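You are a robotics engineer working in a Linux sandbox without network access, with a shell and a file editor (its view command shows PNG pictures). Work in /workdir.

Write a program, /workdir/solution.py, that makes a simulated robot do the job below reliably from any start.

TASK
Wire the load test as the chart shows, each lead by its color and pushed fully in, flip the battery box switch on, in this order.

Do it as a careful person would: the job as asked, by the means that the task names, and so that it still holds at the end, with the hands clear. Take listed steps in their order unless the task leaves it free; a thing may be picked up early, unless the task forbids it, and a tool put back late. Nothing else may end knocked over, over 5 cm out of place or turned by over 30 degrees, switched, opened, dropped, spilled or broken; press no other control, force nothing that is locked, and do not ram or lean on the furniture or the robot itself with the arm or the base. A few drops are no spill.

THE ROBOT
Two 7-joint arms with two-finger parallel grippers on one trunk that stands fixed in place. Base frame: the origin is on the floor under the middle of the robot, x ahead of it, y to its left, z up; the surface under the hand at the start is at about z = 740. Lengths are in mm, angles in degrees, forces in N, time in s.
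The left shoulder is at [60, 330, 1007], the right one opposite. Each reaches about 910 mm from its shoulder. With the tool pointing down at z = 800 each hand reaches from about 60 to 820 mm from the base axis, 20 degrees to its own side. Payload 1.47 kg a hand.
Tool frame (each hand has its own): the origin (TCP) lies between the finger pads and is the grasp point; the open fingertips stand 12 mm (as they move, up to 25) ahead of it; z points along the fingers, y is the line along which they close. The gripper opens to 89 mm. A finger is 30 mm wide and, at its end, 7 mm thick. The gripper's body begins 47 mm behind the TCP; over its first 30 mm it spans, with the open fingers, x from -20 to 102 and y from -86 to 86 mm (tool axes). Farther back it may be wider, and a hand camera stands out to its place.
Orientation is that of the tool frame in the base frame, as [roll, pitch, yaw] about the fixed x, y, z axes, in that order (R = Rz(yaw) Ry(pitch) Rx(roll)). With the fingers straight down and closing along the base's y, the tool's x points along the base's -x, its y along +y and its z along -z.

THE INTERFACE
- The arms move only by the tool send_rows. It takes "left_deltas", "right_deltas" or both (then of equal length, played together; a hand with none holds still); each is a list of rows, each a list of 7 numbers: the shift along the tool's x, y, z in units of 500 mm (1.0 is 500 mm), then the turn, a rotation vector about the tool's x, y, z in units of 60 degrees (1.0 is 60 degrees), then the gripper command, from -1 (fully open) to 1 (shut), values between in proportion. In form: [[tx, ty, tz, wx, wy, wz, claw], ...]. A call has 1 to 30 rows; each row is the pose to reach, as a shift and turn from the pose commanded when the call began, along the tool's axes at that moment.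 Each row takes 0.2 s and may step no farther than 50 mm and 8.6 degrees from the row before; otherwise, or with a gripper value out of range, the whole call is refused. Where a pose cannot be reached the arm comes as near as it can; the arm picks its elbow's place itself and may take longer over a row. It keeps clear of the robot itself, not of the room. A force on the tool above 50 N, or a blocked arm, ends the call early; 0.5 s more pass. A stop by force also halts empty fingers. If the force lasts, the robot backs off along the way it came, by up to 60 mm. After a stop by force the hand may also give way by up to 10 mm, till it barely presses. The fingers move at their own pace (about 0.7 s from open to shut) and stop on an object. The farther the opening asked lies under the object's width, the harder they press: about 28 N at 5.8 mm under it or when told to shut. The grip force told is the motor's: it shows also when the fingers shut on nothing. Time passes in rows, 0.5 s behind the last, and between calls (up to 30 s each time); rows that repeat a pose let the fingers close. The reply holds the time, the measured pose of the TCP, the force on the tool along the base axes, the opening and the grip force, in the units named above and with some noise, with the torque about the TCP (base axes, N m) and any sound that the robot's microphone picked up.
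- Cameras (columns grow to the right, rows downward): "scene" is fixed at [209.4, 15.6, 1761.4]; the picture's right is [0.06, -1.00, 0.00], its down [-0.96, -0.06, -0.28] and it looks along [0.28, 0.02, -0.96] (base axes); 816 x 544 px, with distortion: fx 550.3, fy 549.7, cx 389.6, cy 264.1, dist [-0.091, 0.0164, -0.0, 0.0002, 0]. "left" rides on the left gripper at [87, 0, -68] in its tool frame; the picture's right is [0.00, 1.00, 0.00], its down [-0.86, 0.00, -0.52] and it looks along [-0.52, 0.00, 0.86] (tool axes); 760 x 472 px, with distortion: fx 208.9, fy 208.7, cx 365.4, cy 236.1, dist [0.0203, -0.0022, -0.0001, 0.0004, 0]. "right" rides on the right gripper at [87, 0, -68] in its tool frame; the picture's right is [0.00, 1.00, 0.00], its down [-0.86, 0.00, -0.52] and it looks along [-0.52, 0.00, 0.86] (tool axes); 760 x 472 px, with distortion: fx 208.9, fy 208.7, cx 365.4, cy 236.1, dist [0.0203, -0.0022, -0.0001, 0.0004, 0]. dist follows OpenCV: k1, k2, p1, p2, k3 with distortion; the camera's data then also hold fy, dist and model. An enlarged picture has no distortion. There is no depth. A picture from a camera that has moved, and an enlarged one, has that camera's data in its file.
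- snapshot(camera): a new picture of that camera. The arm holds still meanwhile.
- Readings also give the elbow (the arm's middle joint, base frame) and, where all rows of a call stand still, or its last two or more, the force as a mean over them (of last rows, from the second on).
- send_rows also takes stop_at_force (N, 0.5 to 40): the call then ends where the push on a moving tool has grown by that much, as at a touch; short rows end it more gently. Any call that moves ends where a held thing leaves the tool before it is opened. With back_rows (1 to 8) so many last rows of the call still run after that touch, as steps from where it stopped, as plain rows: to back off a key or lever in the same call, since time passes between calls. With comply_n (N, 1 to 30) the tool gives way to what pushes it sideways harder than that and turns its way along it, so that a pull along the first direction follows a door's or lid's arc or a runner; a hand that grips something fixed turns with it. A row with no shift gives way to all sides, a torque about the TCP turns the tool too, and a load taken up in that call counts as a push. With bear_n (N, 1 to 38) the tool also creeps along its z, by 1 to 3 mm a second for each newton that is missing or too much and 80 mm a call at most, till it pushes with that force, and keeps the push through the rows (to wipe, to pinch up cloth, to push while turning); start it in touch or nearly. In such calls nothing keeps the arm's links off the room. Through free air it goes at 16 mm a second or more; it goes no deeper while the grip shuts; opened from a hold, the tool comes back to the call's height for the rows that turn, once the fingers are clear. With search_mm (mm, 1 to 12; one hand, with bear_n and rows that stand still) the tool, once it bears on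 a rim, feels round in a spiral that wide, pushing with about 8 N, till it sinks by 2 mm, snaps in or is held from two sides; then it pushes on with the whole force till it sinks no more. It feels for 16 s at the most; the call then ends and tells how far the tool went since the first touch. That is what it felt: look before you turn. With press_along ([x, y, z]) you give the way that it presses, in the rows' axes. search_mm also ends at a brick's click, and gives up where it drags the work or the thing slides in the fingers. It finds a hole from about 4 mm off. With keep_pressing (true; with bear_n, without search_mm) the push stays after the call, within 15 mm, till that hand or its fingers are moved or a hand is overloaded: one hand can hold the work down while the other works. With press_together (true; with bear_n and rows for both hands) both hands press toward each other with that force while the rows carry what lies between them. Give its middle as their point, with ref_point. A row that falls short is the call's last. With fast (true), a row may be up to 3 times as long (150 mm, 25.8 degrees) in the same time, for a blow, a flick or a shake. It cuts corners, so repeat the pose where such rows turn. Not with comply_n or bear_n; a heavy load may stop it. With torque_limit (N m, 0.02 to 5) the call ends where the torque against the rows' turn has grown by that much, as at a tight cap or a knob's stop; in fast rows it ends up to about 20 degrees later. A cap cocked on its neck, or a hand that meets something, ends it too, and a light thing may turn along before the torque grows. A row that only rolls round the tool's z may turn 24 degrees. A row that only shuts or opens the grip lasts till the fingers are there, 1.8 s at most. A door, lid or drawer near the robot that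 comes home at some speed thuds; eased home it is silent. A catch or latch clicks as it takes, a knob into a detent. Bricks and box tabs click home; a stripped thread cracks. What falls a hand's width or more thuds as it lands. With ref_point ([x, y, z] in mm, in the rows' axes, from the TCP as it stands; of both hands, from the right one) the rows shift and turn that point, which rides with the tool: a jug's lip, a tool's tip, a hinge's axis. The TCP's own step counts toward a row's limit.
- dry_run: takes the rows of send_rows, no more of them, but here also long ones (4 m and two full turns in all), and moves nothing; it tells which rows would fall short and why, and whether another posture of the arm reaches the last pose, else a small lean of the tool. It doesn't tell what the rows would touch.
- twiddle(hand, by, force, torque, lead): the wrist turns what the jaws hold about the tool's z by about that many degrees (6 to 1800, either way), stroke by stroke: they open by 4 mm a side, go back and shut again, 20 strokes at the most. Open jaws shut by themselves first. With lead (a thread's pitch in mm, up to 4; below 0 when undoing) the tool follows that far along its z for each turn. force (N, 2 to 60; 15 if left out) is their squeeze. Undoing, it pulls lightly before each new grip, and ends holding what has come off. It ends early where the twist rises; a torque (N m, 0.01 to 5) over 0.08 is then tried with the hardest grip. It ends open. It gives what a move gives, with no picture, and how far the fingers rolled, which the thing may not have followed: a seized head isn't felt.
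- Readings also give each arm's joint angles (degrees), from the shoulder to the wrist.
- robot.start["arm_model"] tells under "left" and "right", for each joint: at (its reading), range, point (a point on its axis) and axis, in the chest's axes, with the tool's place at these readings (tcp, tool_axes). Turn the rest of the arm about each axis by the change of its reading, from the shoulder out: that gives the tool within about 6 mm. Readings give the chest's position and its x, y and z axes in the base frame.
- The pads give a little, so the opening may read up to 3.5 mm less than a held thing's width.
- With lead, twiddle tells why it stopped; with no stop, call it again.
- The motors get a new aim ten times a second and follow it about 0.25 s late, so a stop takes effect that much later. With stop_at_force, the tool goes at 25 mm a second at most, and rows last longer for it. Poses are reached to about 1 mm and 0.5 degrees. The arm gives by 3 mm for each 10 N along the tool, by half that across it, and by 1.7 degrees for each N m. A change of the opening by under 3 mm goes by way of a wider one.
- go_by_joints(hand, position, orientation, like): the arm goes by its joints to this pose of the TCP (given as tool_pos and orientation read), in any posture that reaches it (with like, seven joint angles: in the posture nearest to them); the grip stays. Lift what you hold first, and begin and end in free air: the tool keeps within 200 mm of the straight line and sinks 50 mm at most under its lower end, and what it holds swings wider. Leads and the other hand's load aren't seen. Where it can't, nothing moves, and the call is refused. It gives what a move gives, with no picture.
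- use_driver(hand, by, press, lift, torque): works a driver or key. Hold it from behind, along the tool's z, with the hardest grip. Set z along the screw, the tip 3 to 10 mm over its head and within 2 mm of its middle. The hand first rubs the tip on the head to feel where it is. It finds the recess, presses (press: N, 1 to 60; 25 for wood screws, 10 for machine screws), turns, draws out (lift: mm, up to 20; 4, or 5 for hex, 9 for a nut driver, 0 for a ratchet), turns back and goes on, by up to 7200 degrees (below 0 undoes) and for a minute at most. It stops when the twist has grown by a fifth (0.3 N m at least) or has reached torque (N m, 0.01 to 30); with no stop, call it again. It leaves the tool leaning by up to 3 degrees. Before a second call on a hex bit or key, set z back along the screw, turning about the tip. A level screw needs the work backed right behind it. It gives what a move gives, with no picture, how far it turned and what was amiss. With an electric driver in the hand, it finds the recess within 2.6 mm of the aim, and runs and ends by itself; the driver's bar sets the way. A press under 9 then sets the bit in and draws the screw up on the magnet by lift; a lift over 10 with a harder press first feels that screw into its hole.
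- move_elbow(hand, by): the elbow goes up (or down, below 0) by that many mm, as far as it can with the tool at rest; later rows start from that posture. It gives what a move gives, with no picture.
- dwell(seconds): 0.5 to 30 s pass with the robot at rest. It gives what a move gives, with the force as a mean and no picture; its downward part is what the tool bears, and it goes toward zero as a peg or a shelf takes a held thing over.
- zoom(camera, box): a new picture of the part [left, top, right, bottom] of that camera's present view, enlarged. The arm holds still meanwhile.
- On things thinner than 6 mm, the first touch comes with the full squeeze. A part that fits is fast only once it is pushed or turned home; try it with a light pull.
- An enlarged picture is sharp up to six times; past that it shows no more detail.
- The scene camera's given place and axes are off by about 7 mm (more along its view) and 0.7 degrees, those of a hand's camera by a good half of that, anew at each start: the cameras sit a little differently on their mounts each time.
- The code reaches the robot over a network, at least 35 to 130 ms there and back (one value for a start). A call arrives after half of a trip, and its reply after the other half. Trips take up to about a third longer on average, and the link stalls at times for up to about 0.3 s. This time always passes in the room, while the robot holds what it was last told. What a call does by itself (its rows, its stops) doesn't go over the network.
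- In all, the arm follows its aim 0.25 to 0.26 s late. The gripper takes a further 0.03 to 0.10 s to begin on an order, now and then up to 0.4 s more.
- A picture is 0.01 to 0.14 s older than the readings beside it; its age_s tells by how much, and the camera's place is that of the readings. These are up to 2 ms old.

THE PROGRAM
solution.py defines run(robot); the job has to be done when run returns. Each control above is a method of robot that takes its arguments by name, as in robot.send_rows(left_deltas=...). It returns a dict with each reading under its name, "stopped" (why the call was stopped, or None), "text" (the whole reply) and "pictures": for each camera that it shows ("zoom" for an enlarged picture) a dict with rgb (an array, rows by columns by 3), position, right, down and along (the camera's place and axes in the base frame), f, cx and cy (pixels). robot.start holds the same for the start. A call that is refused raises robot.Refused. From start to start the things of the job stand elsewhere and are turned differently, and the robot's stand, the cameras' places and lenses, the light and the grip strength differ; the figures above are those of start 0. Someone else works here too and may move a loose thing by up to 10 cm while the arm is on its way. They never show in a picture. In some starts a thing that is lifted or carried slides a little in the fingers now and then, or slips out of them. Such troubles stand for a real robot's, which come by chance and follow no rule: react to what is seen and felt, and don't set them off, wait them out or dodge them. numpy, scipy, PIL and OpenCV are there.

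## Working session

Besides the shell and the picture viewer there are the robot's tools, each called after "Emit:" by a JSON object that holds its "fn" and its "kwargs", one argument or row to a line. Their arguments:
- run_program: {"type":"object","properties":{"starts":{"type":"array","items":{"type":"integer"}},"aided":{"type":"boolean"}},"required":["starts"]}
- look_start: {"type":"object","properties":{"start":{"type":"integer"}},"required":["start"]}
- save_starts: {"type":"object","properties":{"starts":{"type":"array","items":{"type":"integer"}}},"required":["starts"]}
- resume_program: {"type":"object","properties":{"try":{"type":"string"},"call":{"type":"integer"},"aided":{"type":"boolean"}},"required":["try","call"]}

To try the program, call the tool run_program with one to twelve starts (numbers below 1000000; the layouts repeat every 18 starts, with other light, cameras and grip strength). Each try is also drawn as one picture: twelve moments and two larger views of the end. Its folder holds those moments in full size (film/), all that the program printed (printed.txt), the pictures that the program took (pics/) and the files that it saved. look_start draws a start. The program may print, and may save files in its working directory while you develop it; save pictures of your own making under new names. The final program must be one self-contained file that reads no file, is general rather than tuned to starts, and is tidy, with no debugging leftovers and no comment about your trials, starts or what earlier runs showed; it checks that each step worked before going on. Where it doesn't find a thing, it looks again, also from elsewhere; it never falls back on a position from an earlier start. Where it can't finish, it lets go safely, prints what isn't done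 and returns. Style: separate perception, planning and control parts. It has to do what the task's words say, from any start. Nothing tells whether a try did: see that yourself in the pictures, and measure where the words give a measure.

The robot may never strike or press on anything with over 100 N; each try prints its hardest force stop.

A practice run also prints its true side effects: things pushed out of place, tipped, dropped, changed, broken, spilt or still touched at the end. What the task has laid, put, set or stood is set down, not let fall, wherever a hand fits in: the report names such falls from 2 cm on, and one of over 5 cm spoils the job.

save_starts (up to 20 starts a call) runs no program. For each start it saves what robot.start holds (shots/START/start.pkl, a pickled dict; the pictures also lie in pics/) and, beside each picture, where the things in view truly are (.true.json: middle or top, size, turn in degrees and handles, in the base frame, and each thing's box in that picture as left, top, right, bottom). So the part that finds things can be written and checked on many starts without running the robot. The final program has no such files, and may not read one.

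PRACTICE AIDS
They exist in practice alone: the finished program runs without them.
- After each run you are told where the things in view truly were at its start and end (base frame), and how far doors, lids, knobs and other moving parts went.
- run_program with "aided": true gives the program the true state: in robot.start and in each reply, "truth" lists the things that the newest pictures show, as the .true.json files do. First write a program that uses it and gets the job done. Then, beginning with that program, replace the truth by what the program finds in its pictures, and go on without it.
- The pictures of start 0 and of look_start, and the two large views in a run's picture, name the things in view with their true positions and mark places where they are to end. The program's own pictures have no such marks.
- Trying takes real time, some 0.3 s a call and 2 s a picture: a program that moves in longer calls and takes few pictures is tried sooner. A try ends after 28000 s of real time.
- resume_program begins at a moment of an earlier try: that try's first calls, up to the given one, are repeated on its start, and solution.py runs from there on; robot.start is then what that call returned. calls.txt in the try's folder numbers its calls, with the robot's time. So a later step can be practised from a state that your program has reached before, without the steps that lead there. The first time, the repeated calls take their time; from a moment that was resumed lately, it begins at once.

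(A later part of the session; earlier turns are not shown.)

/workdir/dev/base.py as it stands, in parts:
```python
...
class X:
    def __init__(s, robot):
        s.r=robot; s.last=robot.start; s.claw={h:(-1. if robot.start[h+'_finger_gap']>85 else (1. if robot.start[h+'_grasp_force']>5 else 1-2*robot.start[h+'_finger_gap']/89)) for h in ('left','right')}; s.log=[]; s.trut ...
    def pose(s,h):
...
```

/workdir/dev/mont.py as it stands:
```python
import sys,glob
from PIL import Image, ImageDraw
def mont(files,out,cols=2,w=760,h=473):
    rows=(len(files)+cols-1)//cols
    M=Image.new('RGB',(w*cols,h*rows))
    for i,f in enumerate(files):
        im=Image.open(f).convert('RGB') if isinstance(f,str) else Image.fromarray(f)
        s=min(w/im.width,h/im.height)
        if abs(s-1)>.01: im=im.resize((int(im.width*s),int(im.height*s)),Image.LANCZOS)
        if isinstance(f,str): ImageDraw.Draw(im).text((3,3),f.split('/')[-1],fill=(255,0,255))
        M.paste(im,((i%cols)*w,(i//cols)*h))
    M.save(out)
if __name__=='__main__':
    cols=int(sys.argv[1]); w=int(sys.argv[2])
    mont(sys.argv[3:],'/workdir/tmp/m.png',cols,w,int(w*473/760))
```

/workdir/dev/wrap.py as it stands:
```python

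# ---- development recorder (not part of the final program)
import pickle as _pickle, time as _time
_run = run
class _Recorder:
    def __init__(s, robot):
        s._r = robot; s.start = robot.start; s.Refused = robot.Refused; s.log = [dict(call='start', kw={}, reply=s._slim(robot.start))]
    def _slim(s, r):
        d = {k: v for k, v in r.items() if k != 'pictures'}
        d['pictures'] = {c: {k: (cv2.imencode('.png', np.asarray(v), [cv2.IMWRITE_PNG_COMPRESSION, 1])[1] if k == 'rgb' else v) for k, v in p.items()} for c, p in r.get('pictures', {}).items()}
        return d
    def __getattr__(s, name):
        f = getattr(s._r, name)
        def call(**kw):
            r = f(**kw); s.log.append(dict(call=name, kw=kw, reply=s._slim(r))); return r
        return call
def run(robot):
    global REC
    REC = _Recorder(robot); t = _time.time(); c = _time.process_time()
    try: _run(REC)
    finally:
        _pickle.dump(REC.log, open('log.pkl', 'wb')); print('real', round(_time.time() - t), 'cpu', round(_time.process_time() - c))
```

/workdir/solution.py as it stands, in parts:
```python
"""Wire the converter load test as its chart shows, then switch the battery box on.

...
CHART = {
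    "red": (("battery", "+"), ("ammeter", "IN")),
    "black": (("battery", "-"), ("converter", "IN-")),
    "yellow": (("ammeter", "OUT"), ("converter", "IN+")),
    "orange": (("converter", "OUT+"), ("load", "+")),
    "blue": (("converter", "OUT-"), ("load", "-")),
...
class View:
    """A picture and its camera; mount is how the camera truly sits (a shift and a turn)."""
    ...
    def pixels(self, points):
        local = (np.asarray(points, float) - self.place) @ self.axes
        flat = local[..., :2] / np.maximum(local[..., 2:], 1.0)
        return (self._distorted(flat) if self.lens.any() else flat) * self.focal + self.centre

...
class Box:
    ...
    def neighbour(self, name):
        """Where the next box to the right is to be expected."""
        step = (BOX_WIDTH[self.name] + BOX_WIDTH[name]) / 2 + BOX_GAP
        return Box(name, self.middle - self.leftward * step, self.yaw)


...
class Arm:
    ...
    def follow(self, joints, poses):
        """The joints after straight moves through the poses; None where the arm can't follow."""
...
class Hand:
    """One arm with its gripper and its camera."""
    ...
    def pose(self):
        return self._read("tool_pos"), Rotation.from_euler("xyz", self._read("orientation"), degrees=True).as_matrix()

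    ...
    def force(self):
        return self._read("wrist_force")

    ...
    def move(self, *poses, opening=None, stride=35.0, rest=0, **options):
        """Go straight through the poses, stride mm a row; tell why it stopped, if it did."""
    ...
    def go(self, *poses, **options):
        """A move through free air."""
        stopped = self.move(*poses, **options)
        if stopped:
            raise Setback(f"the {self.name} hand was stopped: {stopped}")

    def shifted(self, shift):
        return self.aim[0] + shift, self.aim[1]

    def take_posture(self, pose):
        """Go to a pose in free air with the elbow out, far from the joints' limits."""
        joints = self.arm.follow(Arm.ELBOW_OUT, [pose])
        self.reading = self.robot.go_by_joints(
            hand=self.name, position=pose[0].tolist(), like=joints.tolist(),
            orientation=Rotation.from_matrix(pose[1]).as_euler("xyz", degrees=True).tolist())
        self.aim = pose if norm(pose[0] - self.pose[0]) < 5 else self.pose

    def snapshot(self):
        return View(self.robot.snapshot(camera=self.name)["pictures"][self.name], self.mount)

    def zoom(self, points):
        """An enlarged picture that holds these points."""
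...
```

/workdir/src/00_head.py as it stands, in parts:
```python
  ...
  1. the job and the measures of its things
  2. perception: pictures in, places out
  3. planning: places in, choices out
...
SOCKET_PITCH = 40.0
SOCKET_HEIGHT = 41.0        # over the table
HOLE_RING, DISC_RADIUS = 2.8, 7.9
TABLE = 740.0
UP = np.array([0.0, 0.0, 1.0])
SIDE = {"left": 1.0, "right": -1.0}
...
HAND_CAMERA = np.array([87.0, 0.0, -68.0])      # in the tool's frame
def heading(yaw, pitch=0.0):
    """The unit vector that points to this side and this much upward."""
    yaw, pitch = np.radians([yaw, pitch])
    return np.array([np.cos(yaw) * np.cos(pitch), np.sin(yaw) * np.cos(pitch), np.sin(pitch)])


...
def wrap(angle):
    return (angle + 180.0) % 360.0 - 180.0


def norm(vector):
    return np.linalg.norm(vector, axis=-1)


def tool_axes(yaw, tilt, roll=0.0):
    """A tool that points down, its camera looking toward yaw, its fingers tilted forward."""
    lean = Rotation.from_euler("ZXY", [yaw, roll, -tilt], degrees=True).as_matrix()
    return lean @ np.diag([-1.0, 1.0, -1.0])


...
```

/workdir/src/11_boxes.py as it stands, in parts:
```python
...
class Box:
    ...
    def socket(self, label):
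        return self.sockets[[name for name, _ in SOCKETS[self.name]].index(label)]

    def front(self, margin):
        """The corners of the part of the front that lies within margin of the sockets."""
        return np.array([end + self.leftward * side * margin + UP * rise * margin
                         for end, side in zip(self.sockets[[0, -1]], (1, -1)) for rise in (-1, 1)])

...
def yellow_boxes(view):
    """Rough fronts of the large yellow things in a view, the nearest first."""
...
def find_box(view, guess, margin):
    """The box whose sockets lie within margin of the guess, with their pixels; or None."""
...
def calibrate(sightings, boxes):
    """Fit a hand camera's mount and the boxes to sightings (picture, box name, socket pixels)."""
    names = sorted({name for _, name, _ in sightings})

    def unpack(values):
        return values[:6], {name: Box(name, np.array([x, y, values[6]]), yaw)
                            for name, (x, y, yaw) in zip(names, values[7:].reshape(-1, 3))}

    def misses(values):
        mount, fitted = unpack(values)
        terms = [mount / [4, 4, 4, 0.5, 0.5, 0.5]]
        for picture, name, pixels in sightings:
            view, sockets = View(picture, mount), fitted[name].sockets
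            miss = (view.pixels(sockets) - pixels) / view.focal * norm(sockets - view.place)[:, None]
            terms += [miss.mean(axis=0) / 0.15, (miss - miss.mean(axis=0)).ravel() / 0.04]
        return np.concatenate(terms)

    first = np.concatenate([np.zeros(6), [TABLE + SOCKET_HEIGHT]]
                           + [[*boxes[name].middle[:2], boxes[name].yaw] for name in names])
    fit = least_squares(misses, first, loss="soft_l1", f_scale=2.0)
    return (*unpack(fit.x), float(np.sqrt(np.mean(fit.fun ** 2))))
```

View /workdir/tmp/m.png

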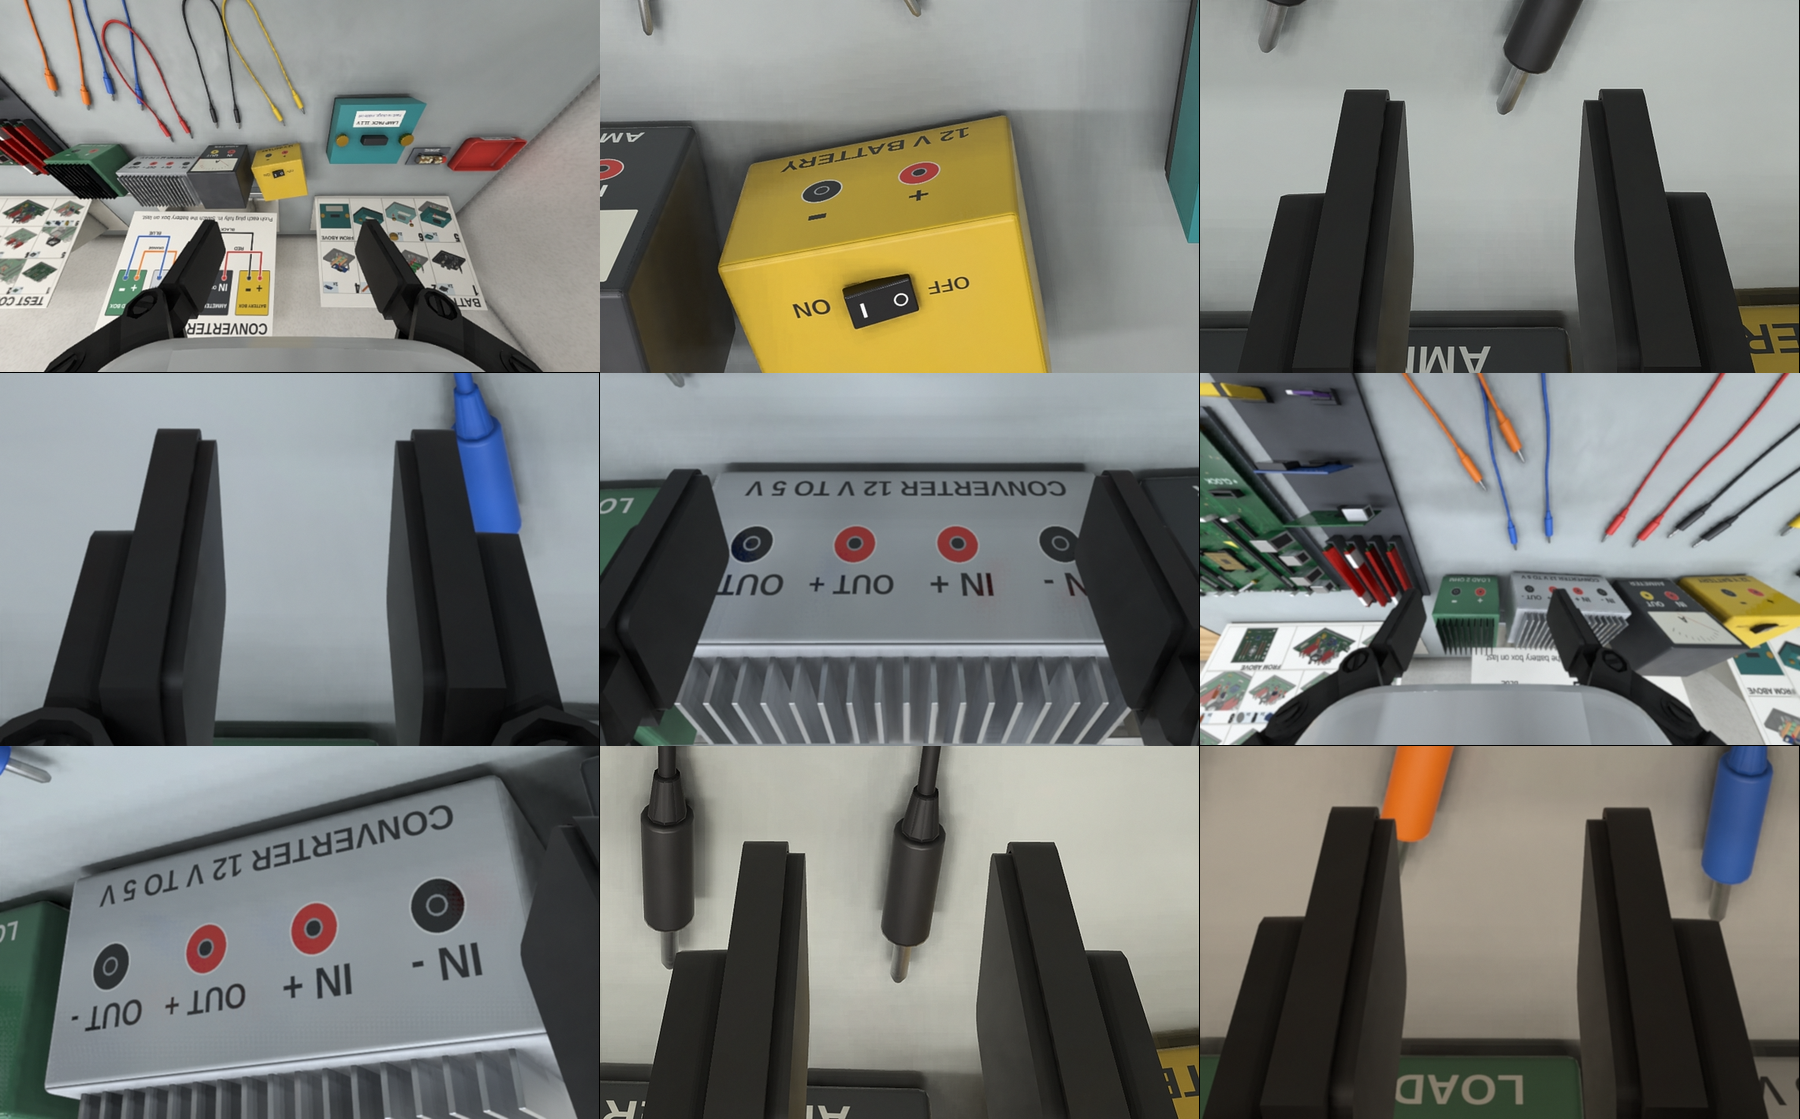

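```bash
cd /workdir; python3 - <<'EOF'
import re
s=open('src/11_boxes.py').read()
s=s.replace("np.array([x, y, values[6]])","np.array([x, y, TABLE + SOCKET_HEIGHT])").replace("values[7:]","values[6:]")
s=s.replace("""np.concatenate([np.zeros(6), [TABLE + SOCKET_HEIGHT]]
                           + [[""","np.concatenate([np.zeros(6)] + [[")
open('src/11_boxes.py','w').write(s)
s=open('src/00_head.py').read().replace("SOCKET_HEIGHT = 41.0","SOCKET_HEIGHT = 42.0"); open('src/00_head.py','w').write(s)
s=open('dev/wrap.py').read()
s=s.replace("def run(robot):\n    global REC\n","""def print(*a):
    with open('out.txt', 'a') as f: f.write(' '.join(map(str, a)) + '\\n')
def truth(c=''):
    T = next((e['reply']['truth'] for e in REC.log[::-1] if e['reply'].get('truth')), [])
    return [(t['name'].split()[0], t['centre'], t['yaw'] - 90, t['tilt']) for t in T if 'plug' in t['name'] and t['name'].startswith(c)]
def run(robot):
    global REC
    np.set_printoptions(precision=2, suppress=True, linewidth=200)
""")
open('dev/wrap.py','w').write(s)
EOF
cat > dev/e4.py <<'EOF'
def viewing_pose(point, yaw, tilt, distance, roll=0.):
    axes = tool_axes(yaw, tilt, roll)
    sight = np.array([-np.sin(np.radians(50)), 0, np.cos(np.radians(50))])
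    return point - axes @ (HAND_CAMERA + distance * sight), axes
def fine(h,goal,tol=.35):
    for k in range(8):
        e=goal-h.pose[0]
        if norm(e[1:])<tol: break
        h.go(h.shifted(e*.6))
    return k,h.pose[0]-goal
def run(robot):
    hands = {n: Hand(robot, n) for n in SIDE}
    h=hands['left']
    S=View(robot.start['pictures']['scene'])
    def side(p,w=68):
        u,v=S.pixels(p); robot.zoom(camera='scene',box=[int(a) for a in (u-w,v-w*2/3,u+w,v+w*2/3)])
    def own(): h.zoom(h.pose[0]+np.array([[0,20,20],[0,-20,20]])@h.pose[1].T)
    h.take_posture((np.array([380., 260, 1080.]), tool_axes(0, 10)))
    box=yellow_boxes(h.snapshot())[0]; boxes={}; Sg=[]
    for name in ['battery']:
        for yaw,tilt,dist in ((0,8,290),(30,8,250),(-28,8,230),(0,8,180)):
            h.go(viewing_pose(box.middle,box.yaw+yaw,tilt,dist),rest=2)
            v=h.zoom(box.front(40)); f=find_box(v,box,35)
            if f: box=boxes[name]=f[0]; Sg.append((v.picture,name,f[1]))
    h.mount,h.boxes,rms=calibrate(Sg,boxes); print(h.mount,h.boxes,rms); box=h.boxes['battery']
    h.snapshot()
    _,c,yaw,_=max(truth('black'),key=lambda t:t[1][1]); c=np.array([*c[:2],745.5])
    R=tool_axes(yaw,8); g=c-8.5*heading(yaw)-R[:,2]*22.5
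    for s in (-50,50):
        h.go((g+[-20,s,55],R),opening=22,rest=2); h.zoom(c+np.outer([-35,35],heading(yaw)))
    h.go((g+[0,0,50],R),(g+[0,0,10],R),rest=2); print(fine(h,g+[0,0,10]))
    print(h.move((g-[0,0,5],R),stride=2,stop_at_force=3),h.pose[0])
    h.go(h.shifted(UP*1.5)); h.go(opening=0,rest=2); own(); print(h.pose[0],h.gap,h.force,truth('black'))
    c=np.array([*max(truth('black'),key=lambda t:t[1][1])[1][:2],745.5])
    tip=h.pose[1].T@(c+27*heading(yaw)-h.pose[0]); print('tip',tip); tip[1]=0
    h.go(h.shifted(UP*37),stride=10)
    R=tool_axes(box.yaw,8); s=box.socket('-')
    at=lambda d,l=0,u=0:s+d*box.inward+l*box.leftward+u*UP-R@tip
    h.go((at(-12),R),rest=2); own()
    h.go((at(-4),R),rest=2); print(fine(h,at(-4))); own(); side(s); print(len(REC.log),truth('black'))
    def rep(t):
        B=np.array([box.inward,box.leftward,UP])
        print(t,'tip',B@(h.pose[0]+h.pose[1]@tip-s),'F',B@h.force,h.reading['left_ft_torque'],h.gap,h.reading['stopped'],[l for l in h.reading['text'].split('\n') if not l.startswith(('left','right','chest','t:'))])
    for d in range(-2,26,2):
        h.move(h.shifted(2*box.inward),rest=3); rep(d)
        if -h.force@box.inward>(22 if d>6 else 8): break
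    own(); side(s); print(truth('black'))
    for d in range(4):
        h.move(h.shifted(-2*box.inward),rest=3); rep('back')
    own(); side(s); print(truth('black'))
    h.move((at(-4),R),stride=3,rest=2); rep('out'); own(); print(truth('black'))
    for l,u in ((1,0),(2,0),(3,0),(-1,0),(-2,0),(-3,0),(0,1),(0,2),(0,3),(0,-1),(0,-2),(0,-3)):
        h.go((at(-2.5,l,u),R)); fine(h,at(-2.5,l,u)); rep(('pre',l,u))
        h.move(h.shifted(7*box.inward),stride=1,stop_at_force=8,rest=2); rep('  in')
        h.go((at(-3,l,u),R))
    own(); print(truth('black'))
    h.go((at(-2,2,2),R))
    h.move(rest=10,bear_n=15,search_mm=5,press_along=(R.T@box.inward).tolist()); rep('search'); own(); side(s); print(truth('black'))
    h.move(opening=20); rep('open'); h.go(h.shifted(UP*25)); own(); side(s); print(truth('black'))
    h.go(h.shifted(np.array([-60,0,100]))); h.snapshot(); side(s-[80,0,0],160)
EOF
cat src/*.py dev/e4.py dev/wrap.py > solution.py
```

```text
(no output)
```

Emit:
{"fn": "run_program", "kwargs": {
  "starts": [9],
  "aided": true
}}

```text
start 9: the program ran to its end; ended at 170 s after 166 calls; force stops 0; side effects: none; picture: runs/006_start9/film.png
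truly, at the start (base frame, mm): black banana lead middle [498.0, 122.0, 742.0]; black rig plug middle [601.0, 171.0, 745.0], turned 102.0 degrees; black rig plug middle [612.0, 120.0, 745.0], turned 102.0 degrees; red banana lead middle [525.0, 5.0, 742.0]; red rig plug middle [629.0, 53.0, 745.0], turned 102.0 degrees; red rig plug middle [639.0, 2.0, 745.0], turned 102.0 degrees; yellow banana lead middle [456.0, 242.0, 742.0]; yellow rig plug middle [569.0, 257.0, 745.0], turned 85.0 degrees; yellow rig plug middle [564.0, 206.0, 745.0], turned 85.0 degrees; orange banana lead middle [418.0, -121.0, 743.0]; orange rig plug middle [529.0, -160.0, 746.0], turned 59.0 degrees; orange rig plug middle [491.0, -205.0, 746.0], turned 57.0 degrees; blue banana lead middle [516.0, -156.0, 742.0]; blue rig plug middle [620.0, -109.0, 745.0], turned 101.0 degrees; blue rig plug middle [630.0, -160.0, 745.0], turned 101.0 degrees; battery box switch middle [715.0, 231.0, 827.0], turned to -12.0 degrees (shut -12.0, open 12.0)
truly, at the end (base frame, mm): black banana lead middle [547.0, 206.0, 754.0]; black rig plug middle [672.0, 215.0, 782.0], turned 84.0 degrees; black rig plug middle [620.0, 113.0, 746.0], turned 56.0 degrees; red banana lead middle [525.0, 5.0, 742.0]; red rig plug middle [629.0, 53.0, 745.0], turned 102.0 degrees; red rig plug middle [639.0, 2.0, 745.0], turned 102.0 degrees; yellow banana lead middle [456.0, 242.0, 742.0]; yellow rig plug middle [569.0, 257.0, 745.0], turned 85.0 degrees; yellow rig plug middle [564.0, 205.0, 746.0], turned 85.0 degrees; orange banana lead middle [418.0, -121.0, 743.0]; orange rig plug middle [529.0, -160.0, 746.0], turned 59.0 degrees; orange rig plug middle [491.0, -205.0, 746.0], turned 57.0 degrees; blue banana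 lead middle [516.0, -156.0, 742.0]; blue rig plug middle [620.0, -109.0, 745.0], turned 101.0 degrees; blue rig plug middle [630.0, -160.0, 745.0], turned 101.0 degrees; battery box switch middle [715.0, 231.0, 827.0], turned to -12.0 degrees (shut -12.0, open 12.0)
truly, parts that move: battery box switch turns from -12 (shut) to 12 (open) degrees: -12 at the start, -12 to -12 on the way, -12 at the end
```

```bash
cd /workdir; R=$(ls -d runs/* | tail -1); cut -c1-260 $R/out.txt; python3 dev/mont.py 4 500 $(ls $R/pics/*.png | tail -16)
```

```text
[0.07 0.06 0.49 0.58 0.06 0.41] {'battery': Box(name='battery', middle=array([689.83, 233.8 , 782.  ]), yaw=np.float64(-6.087733312439352))} 0.31534991180684513
(7, array([-0.42, -0.38, -0.88]))
stopped in row 8 (left hand): the force on the tool changed by as much as was asked; the commanded pose now lies on the row's line, as far along as the tool got [589.5 168.5 767. ]
[589.5 168.4 768.4] 10.5 [ 0.7  0.7 -0.3] [('black', [601.0, 171.0, 745.0], 12.0, 90), ('black', [612.0, 120.0, 745.0], 12.0, 90)]
tip [-35.22   0.04  28.08]
(2, array([-0.56, -0.15,  0.3 ]))
37 [('black', [656.0, 217.0, 782.0], -6.0, 90), ('black', [618.0, 115.0, 746.0], -17.0, 90)]
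-2 tip [-2.77  0.61  0.37] F [ 0.15 -0.49  0.1 ] [0.02, -0.04, 0.0] 10.5 None []
0 tip [-0.72  0.22  0.47] F [-0.53  0.25 -0.3 ] [0.0, 0.0, 0.0] 10.5 None []
2 tip [ 1.4   0.15 -0.33] F [0.14 0.62 0.4 ] [0.02, -0.01, -0.03] 10.5 None []
4 tip [ 2.96 -0.87  0.3 ] F [-0.95 -2.41 -0.8 ] [-0.04, 0.04, -0.03] 10.5 None []
6 tip [ 4.85 -0.67  0.1 ] F [-0.67 -2.18 -0.6 ] [-0.04, 0.01, -0.06] 10.5 None []
8 tip [ 5.94 -0.85 -0.06] F [-3.51 -2.89  0.  ] [-0.06, 0.06, -0.07] 10.5 None []
10 tip [ 8.65 -0.87  0.14] F [-3.06 -2.44 -1.  ] [-0.08, 0.07, -0.13] 10.5 None []
12 tip [10.11 -0.81  0.07] F [-4.56 -1.59  0.3 ] [-0.04, 0.11, -0.02] 10.5 None []
14 tip [11.29 -0.83 -0.  ] F [-7.56 -0.81  2.2 ] [0.0, 0.13, -0.01] 10.5 None []
16 tip [12.2  -0.67 -0.04] F [-10.44  -0.21   1.6 ] [-0.04, 0.18, 0.0] 10.5 None []
18 tip [15.06 -0.72  0.03] F [-7.69 -0.52  1.8 ] [0.01, 0.17, -0.07] 10.5 None ['heard: snap']
20 tip [16.3  -0.55 -0.04] F [-10.55  -1.02   2.  ] [-0.05, 0.14, 0.0] 10.5 None []
22 tip [16.33 -0.64 -0.27] F [-13.07  -1.9    3.5 ] [0.0, 0.24, 0.0] 10.5 None []
24 tip [16.48 -0.64 -0.84] F [-19.36   0.45   4.9 ] [0.05, 0.38, -0.02] 10.5 None []
[('black', [677.0, 214.0, 782.0], -6.0, 91), ('black', [620.0, 114.0, 746.0], -26.0, 90)]
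back tip [16.57 -0.74 -0.91] F [-13.34  -1.32   1.2 ] [0.04, 0.31, -0.04] 10.5 None []
back tip [16.49 -0.76 -0.8 ] F [-7.33 -1.99  0.4 ] [-0.02, 0.27, -0.06] 10.5 None []
back tip [16.5  -0.72 -0.6 ] F [-2.95 -2.53 -1.6 ] [-0.02, 0.15, -0.04] 10.5 None []
back tip [16.45 -0.7   0.07] F [ 1.67 -4.35 -2.8 ] [-0.12, 0.04, -0.1] 10.5 None []
[('black', [677.0, 215.0, 782.0], -6.0, 90), ('black', [620.0, 114.0, 746.0], -26.0, 90)]
out tip [-3.5   0.11 -0.16] F [ 0.06 -0.6   0.3 ] [0.0, 0.0, 0.01] 10.5 None ['heard: pop']
[('black', [657.0, 217.0, 782.0], -6.0, 87), ('black', [621.0, 113.0, 746.0], -33.0, 90)]
('pre', 1, 0) tip [-2.9   0.69 -0.13] F [-0.55  0.44 -0.3 ] [0.04, 0.02, 0.02] 10.5 None []
  in tip [ 1.93  0.12 -0.  ] F [-0.86 -1.4   1.  ] [-0.05, -0.02, -0.06] 10.5 stopped in row 8 (left hand): the force on the tool changed by as much as was asked; the commanded pose now lies on the row's line, as far along as the tool got ["stopped in row 8 (l
('pre', 2, 0) tip [-2.07  2.14  0.3 ] F [ 0.03 -0.3   0.6 ] [0.02, 0.0, 0.0] 10.5 None []
  in tip [ 0.97  0.7  -0.8 ] F [-1.19 -1.13  0.2 ] [0.05, 0.05, 0.0] 10.5 stopped in row 9 (left hand): the force on the tool changed by as much as was asked; the commanded pose now lies on the row's line, as far along as the tool got ["stopped in row 9 (left 
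('pre', 3, 0) tip [-2.7   3.02  0.1 ] F [-0.15 -0.52  0.2 ] [-0.02, -0.02, -0.02] 10.5 None []
  in tip [ 0.45  2.69 -0.  ] F [-1.68 -0.28  1.4 ] [0.02, 0.03, 0.02] 10.5 stopped in row 9 (left hand): the force on the tool changed by as much as was asked; the commanded pose now lies on the row's line, as far along as the tool got ["stopped in row 9 (left
('pre', -1, 0) tip [-3.02 -1.21 -0.44] F [-0.19 -0.12 -0.1 ] [-0.01, 0.01, -0.01] 10.5 None []
  in tip [ 3.19 -0.83  0.56] F [0.08 1.12 0.3 ] [0.05, -0.06, 0.05] 10.5 None []
('pre', -2, 0) tip [-2.97 -2.61 -0.74] F [-0.5  -0.05  0.2 ] [0.0, -0.01, -0.02] 10.5 None []
  in tip [ 1.9  -1.51 -0.17] F [-4.96  1.28  2.2 ] [0.05, 0.04, 0.01] 10.5 None []
('pre', -3, 0) tip [-3.16 -2.98  0.64] F [0.17 0.32 0.2 ] [0.02, -0.03, -0.02] 10.5 None []
  in tip [ 1.86 -1.97 -0.27] F [-6.    2.48  2.5 ] [0.0, 0.05, 0.07] 10.5 None []
('pre', 0, 1) tip [-2.46 -0.19  1.04] F [0.27 0.33 0.2 ] [-0.02, 0.02, -0.03] 10.5 None []
  in tip [ 4.11 -0.79  0.57] F [-1.34  0.26 -0.2 ] [0.01, 0.05, 0.02] 10.5 None []
('pre', 0, 2) tip [-3.06 -0.15  1.44] F [0.69 0.17 0.  ] [0.01, 0.01, 0.01] 10.5 None []
  in tip [ 3.93 -0.8   1.23] F [-2.04 -0.72 -3.  ] [0.01, 0.15, -0.01] 10.5 None []
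('pre', 0, 3) tip [-1.98  0.06  3.34] F [ 0.24 -0.38 -0.3 ] [-0.01, 0.0, 0.01] 10.5 None []
  in tip [ 2.61 -0.25  1.86] F [-2.82 -0.9  -1.5 ] [-0.02, 0.08, 0.0] 10.5 None []
('pre', 0, -1) tip [-3.07  0.45 -1.23] F [0.3  0.03 0.3 ] [0.05, 0.0, -0.02] 10.5 None []
  in tip [ 0.97 -0.76 -0.84] F [-2.08  0.68  1.  ] [0.01, 0.0, -0.01] 10.5 stopped in row 9 (left hand): the force on the tool changed by as much as was asked; the commanded pose now lies on the row's line, as far along as the tool got ["stopped in row 9 (left
('pre', 0, -2) tip [-2.14  0.11 -2.44] F [ 0.12 -0.19 -0.4 ] [0.01, 0.0, -0.03] 10.5 None []
  in tip [ 0.83 -0.71 -2.3 ] F [-1.9  0.8 -0.1] [0.02, 0.02, 0.0] 10.5 stopped in row 8 (left hand): the force on the tool changed by as much as was asked; the commanded pose now lies on the row's line, as far along as the tool got ["stopped in row 8 (left han
('pre', 0, -3) tip [-1.47 -0.02 -2.96] F [0.89 0.1  0.9 ] [0.0, 0.02, -0.03] 10.5 None []
  in tip [ 0.57  0.16 -4.37] F [-0.16  0.59 -0.4 ] [0.01, 0.04, 0.0] 10.5 stopped in row 9 (left hand): the force on the tool changed by as much as was asked; the commanded pose now lies on the row's line, as far along as the tool got ["stopped in row 9 (left 
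[('black', [658.0, 217.0, 778.0], -6.0, 87), ('black', [620.0, 113.0, 746.0], -34.0, 90)]
search tip [11.72 -0.72 -0.56] F [-1.85  0.41 -1.2 ] [0.02, -0.01, 0.02] 10.5 stopped in row 11 (left hand): it sank and bears again, or is held from two sides; the commanded pose is now the measured one ['the left tool went since the first touch: [11.4, -4.4,
[('black', [672.0, 215.0, 783.0], -6.0, 86), ('black', [620.0, 112.0, 746.0], -34.0, 90)]
open tip [11.6  -0.81 -0.78] F [ 0.8   0.08 -0.5 ] [-0.02, -0.01, 0.02] 19.4 None []
[('black', [672.0, 215.0, 782.0], -6.0, 90), ('black', [620.0, 113.0, 746.0], -34.0, 90)]
real 355 cpu 2
```

View /workdir/tmp/m.png

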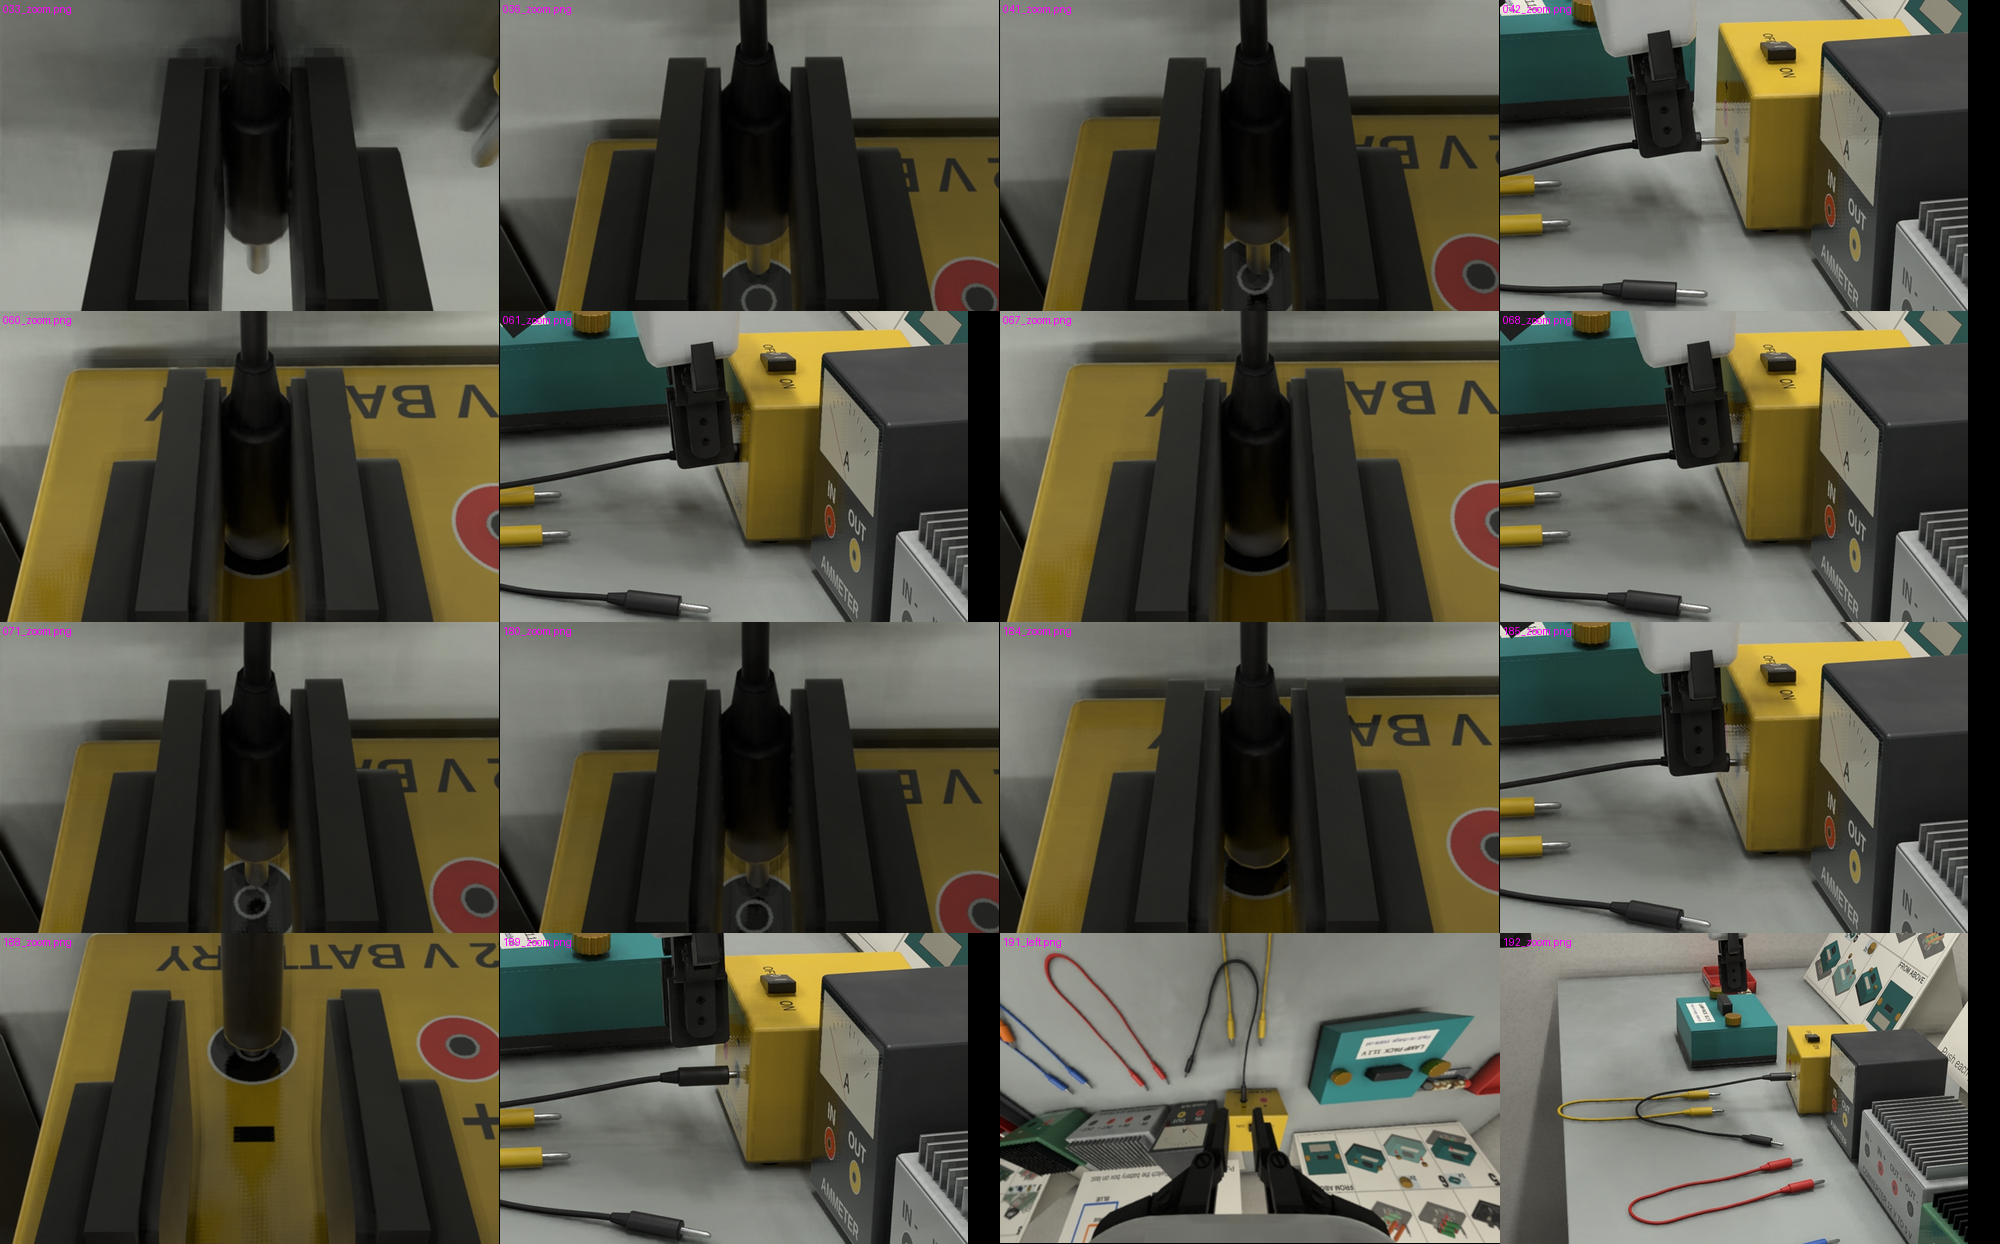

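```bash
cd /workdir; cat > dev/e5.py <<'EOF'
def viewing_pose(point, yaw, tilt, distance, roll=0.):
    axes = tool_axes(yaw, tilt, roll)
    sight = np.array([-np.sin(np.radians(45)), 0, np.cos(np.radians(45))])
    return point - axes @ (HAND_CAMERA + distance * sight), axes
def run(robot):
    hands = {n: Hand(robot, n) for n in SIDE}; L,R=hands['left'],hands['right']
    for n,h in hands.items(): h.take_posture((np.array([380., 260 * SIDE[n], 1080.]), tool_axes(0, 10)))
    box=yellow_boxes(L.snapshot())[0]; boxes={}
    mid=box.middle[1]-220; face=box.middle[0]
    park = {n: (np.array([face-170, mid+370 * SIDE[n], 990.]), tool_axes(0, 0)) for n in SIDE}
    R.go(park['right'])
    for h,names in ((L,['battery','ammeter','converter']),(R,['load','converter'])):
        S=[]; s=SIDE[h.name]
        for name in names:
            box=boxes.get(name) or (box if box.name==name else box.neighbour(name))
            for yaw,tilt,dist in ((0,8,290),)+(((30*s,15,250),(-25*s,8,230),(0,8,190)) if name in('ammeter','load') else ()):
                pose=viewing_pose(box.middle,box.yaw+yaw,tilt,dist)
                h.go(pose,rest=2)
                v=h.zoom(box.front(40)); f=find_box(v,box,35)
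                if f: box=boxes[name]=f[0]; S.append((v.picture,name,f[1]))
                else: print('miss',name)
        h.mount,h.boxes,rms=calibrate(S,boxes); print(h.mount,h.boxes,rms)
        h.go(h.shifted(UP*70),park[h.name],opening=17)
    boxes={**L.boxes,**R.boxes}
    _pickle.dump(({n:h.mount for n,h in hands.items()},{n:(b.middle,b.yaw) for n,b in boxes.items()}),open('cal.pkl','wb'))
    def survey():
        for n,h in hands.items():
            for back,out in ((150,270),(245,165),(150,55)):
                h.go((np.array([face-back+87,mid+out*SIDE[n],965.]),tool_axes(0,0)),stride=45,rest=1)
                robot.zoom(camera=n,box=[148,0,582,270])
            h.go(park[n],stride=45)
    key=round(boxes['battery'].middle[1]/1)%1
    sw=[t for t in robot.start['truth'] if 'switch' in t['name']][0]['centre']
    plan=min(PLANS.items(),key=lambda kv:abs(kv[0]-sw[0]))[1]
    done=set()
    for colour,which,k in plan:
        survey()
        T=[t for t in truth(colour) if t[1][2]<775]
        if not T: continue
        _,c,yaw,tilt=(max if which=='L' else min)(T,key=lambda t:t[1][1]); c=np.array(c)+[0,0,.5]
        bn,lab=CHART[colour][k]; box=boxes[bn]; s=box.socket(lab)
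        A=tool_axes(yaw,8); g=c-8.5*heading(yaw)-A[:,2]*22.5; B=tool_axes(box.yaw,8); tip=np.array([-35.2,0,28.])
        opts=[h for h in sorted(hands.values(),key=lambda h:-SIDE[h.name]*((s[1]+c[1])/2+yaw*2)) if h.arm.follow(h.joints,[(g+UP*100,A),(g,A),(s+22*box.inward-B@tip,B)]) is not None]
        print('==',len(REC.log),colour,c,yaw,tilt,bn,lab,[h.name for h in opts])
        if not opts: continue
        h=opts[0]; box=h.boxes.get(bn,box); s=box.socket(lab)
        def own(): h.zoom(h.pose[0]+np.array([[-12,20,22],[-12,-20,22]])@h.pose[1].T)
        try:
            h.go((g+[-20,0,130],A),(g+UP*50,A),opening=17,rest=1); h.zoom(c+np.outer([-45,45],heading(yaw)))
            _,c,yaw,tilt=min(truth(colour),key=lambda t:norm(t[1]-c)); c=np.array(c)+[0,0,.5]
            A=tool_axes(yaw,8); g=c-8.5*heading(yaw)-A[:,2]*22.5
            h.go((g+UP*18,A),rest=1); h.go(h.shifted(g+UP*18-h.pose[0])); own()
            h.move(h.shifted(-UP*23),stride=2,stop_at_force=3); z=h.pose[0][2]; own()
            h.go(h.shifted(UP*1.2)); h.go(opening=0,rest=1); own()
            _,c,yaw,tilt=min(truth(colour),key=lambda t:norm(t[1]-c)); c=np.array(c)+[0,0,.2]
            tip=h.pose[1].T@(c+27*heading(yaw)-h.pose[0]); tip[1]=0; print('  z',z,'gap',h.gap,h.reading[h.name+'_grasp_force'],tip,tilt)
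            at=lambda d,u=0:(s+d*box.inward+u*UP-B@tip,B)
            h.go(h.shifted(UP*52),stride=15); h.go(at(-25,16),at(-9),stride=20,rest=1); own(); print('  ',h.gap,h.force,truth(colour))
            def rep(t):
                M=np.array([box.inward,box.leftward,UP])
                print('  ',t,M@(h.pose[0]+h.pose[1]@tip-s),'F',M@h.force,h.gap,[l[:60] for l in h.reading['text'].split('\n') if not l.startswith(('left','right','chest','t:'))])
            h.move(h.shifted(at(-3)[0]-h.pose[0]),stride=3)
            h.move(h.shifted(8*box.inward),stride=2,rest=2); rep('a')
            if (h.pose[0]+h.pose[1]@tip-s)@box.inward<2.2:
                h.move(rest=1,bear_n=10,search_mm=5,press_along=(B.T@box.inward).tolist()); rep('s')
            h.move(h.shifted(((at(23)[0]-h.aim[0])@box.inward)*box.inward),stride=2,rest=2,comply_n=3); rep('b'); own()
            h.move(opening=17); h.move(h.shifted(UP*25-8*box.inward),stride=10); own(); print('  ',truth(colour))
        except Setback as e:
            print('  setback',e); h.move(opening=17)
        h.move(h.shifted(np.array([-30,0,110])),park[h.name],stride=45)
    survey(); robot.snapshot(camera='scene')
Y1=[('yellow','R',1),('yellow','L',0)]; Y2=[('yellow','L',0),('yellow','L',1)]; Y3=[('yellow','R',0),('yellow','L',1)]
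K1=[('black','L',0),('black','R',1)]; K2=[('black','R',1),('black','R',0)]
R1=[('red','L',0),('red','R',1)]; R2=[('red','R',1),('red','R',0)]; R3=[('red','L',1),('red','R',0)]
B1=[('blue','R',1),('blue','L',0)]; B2=[('blue','L',0),('blue','L',1)]; O1=[('orange','L',0),('orange','R',1)]; O2=[('orange','R',1),('orange','R',0)]
PLANS={624:Y1+K1+R1+O1+B1, 671:R1+K1+Y1+B1+O1, 663:K2+R2+Y2+O2+B2, 633:R3+Y3+K1+B1+O1}
EOF
cat src/*.py dev/e5.py dev/wrap.py > solution.py
```

```text
(no output)
```

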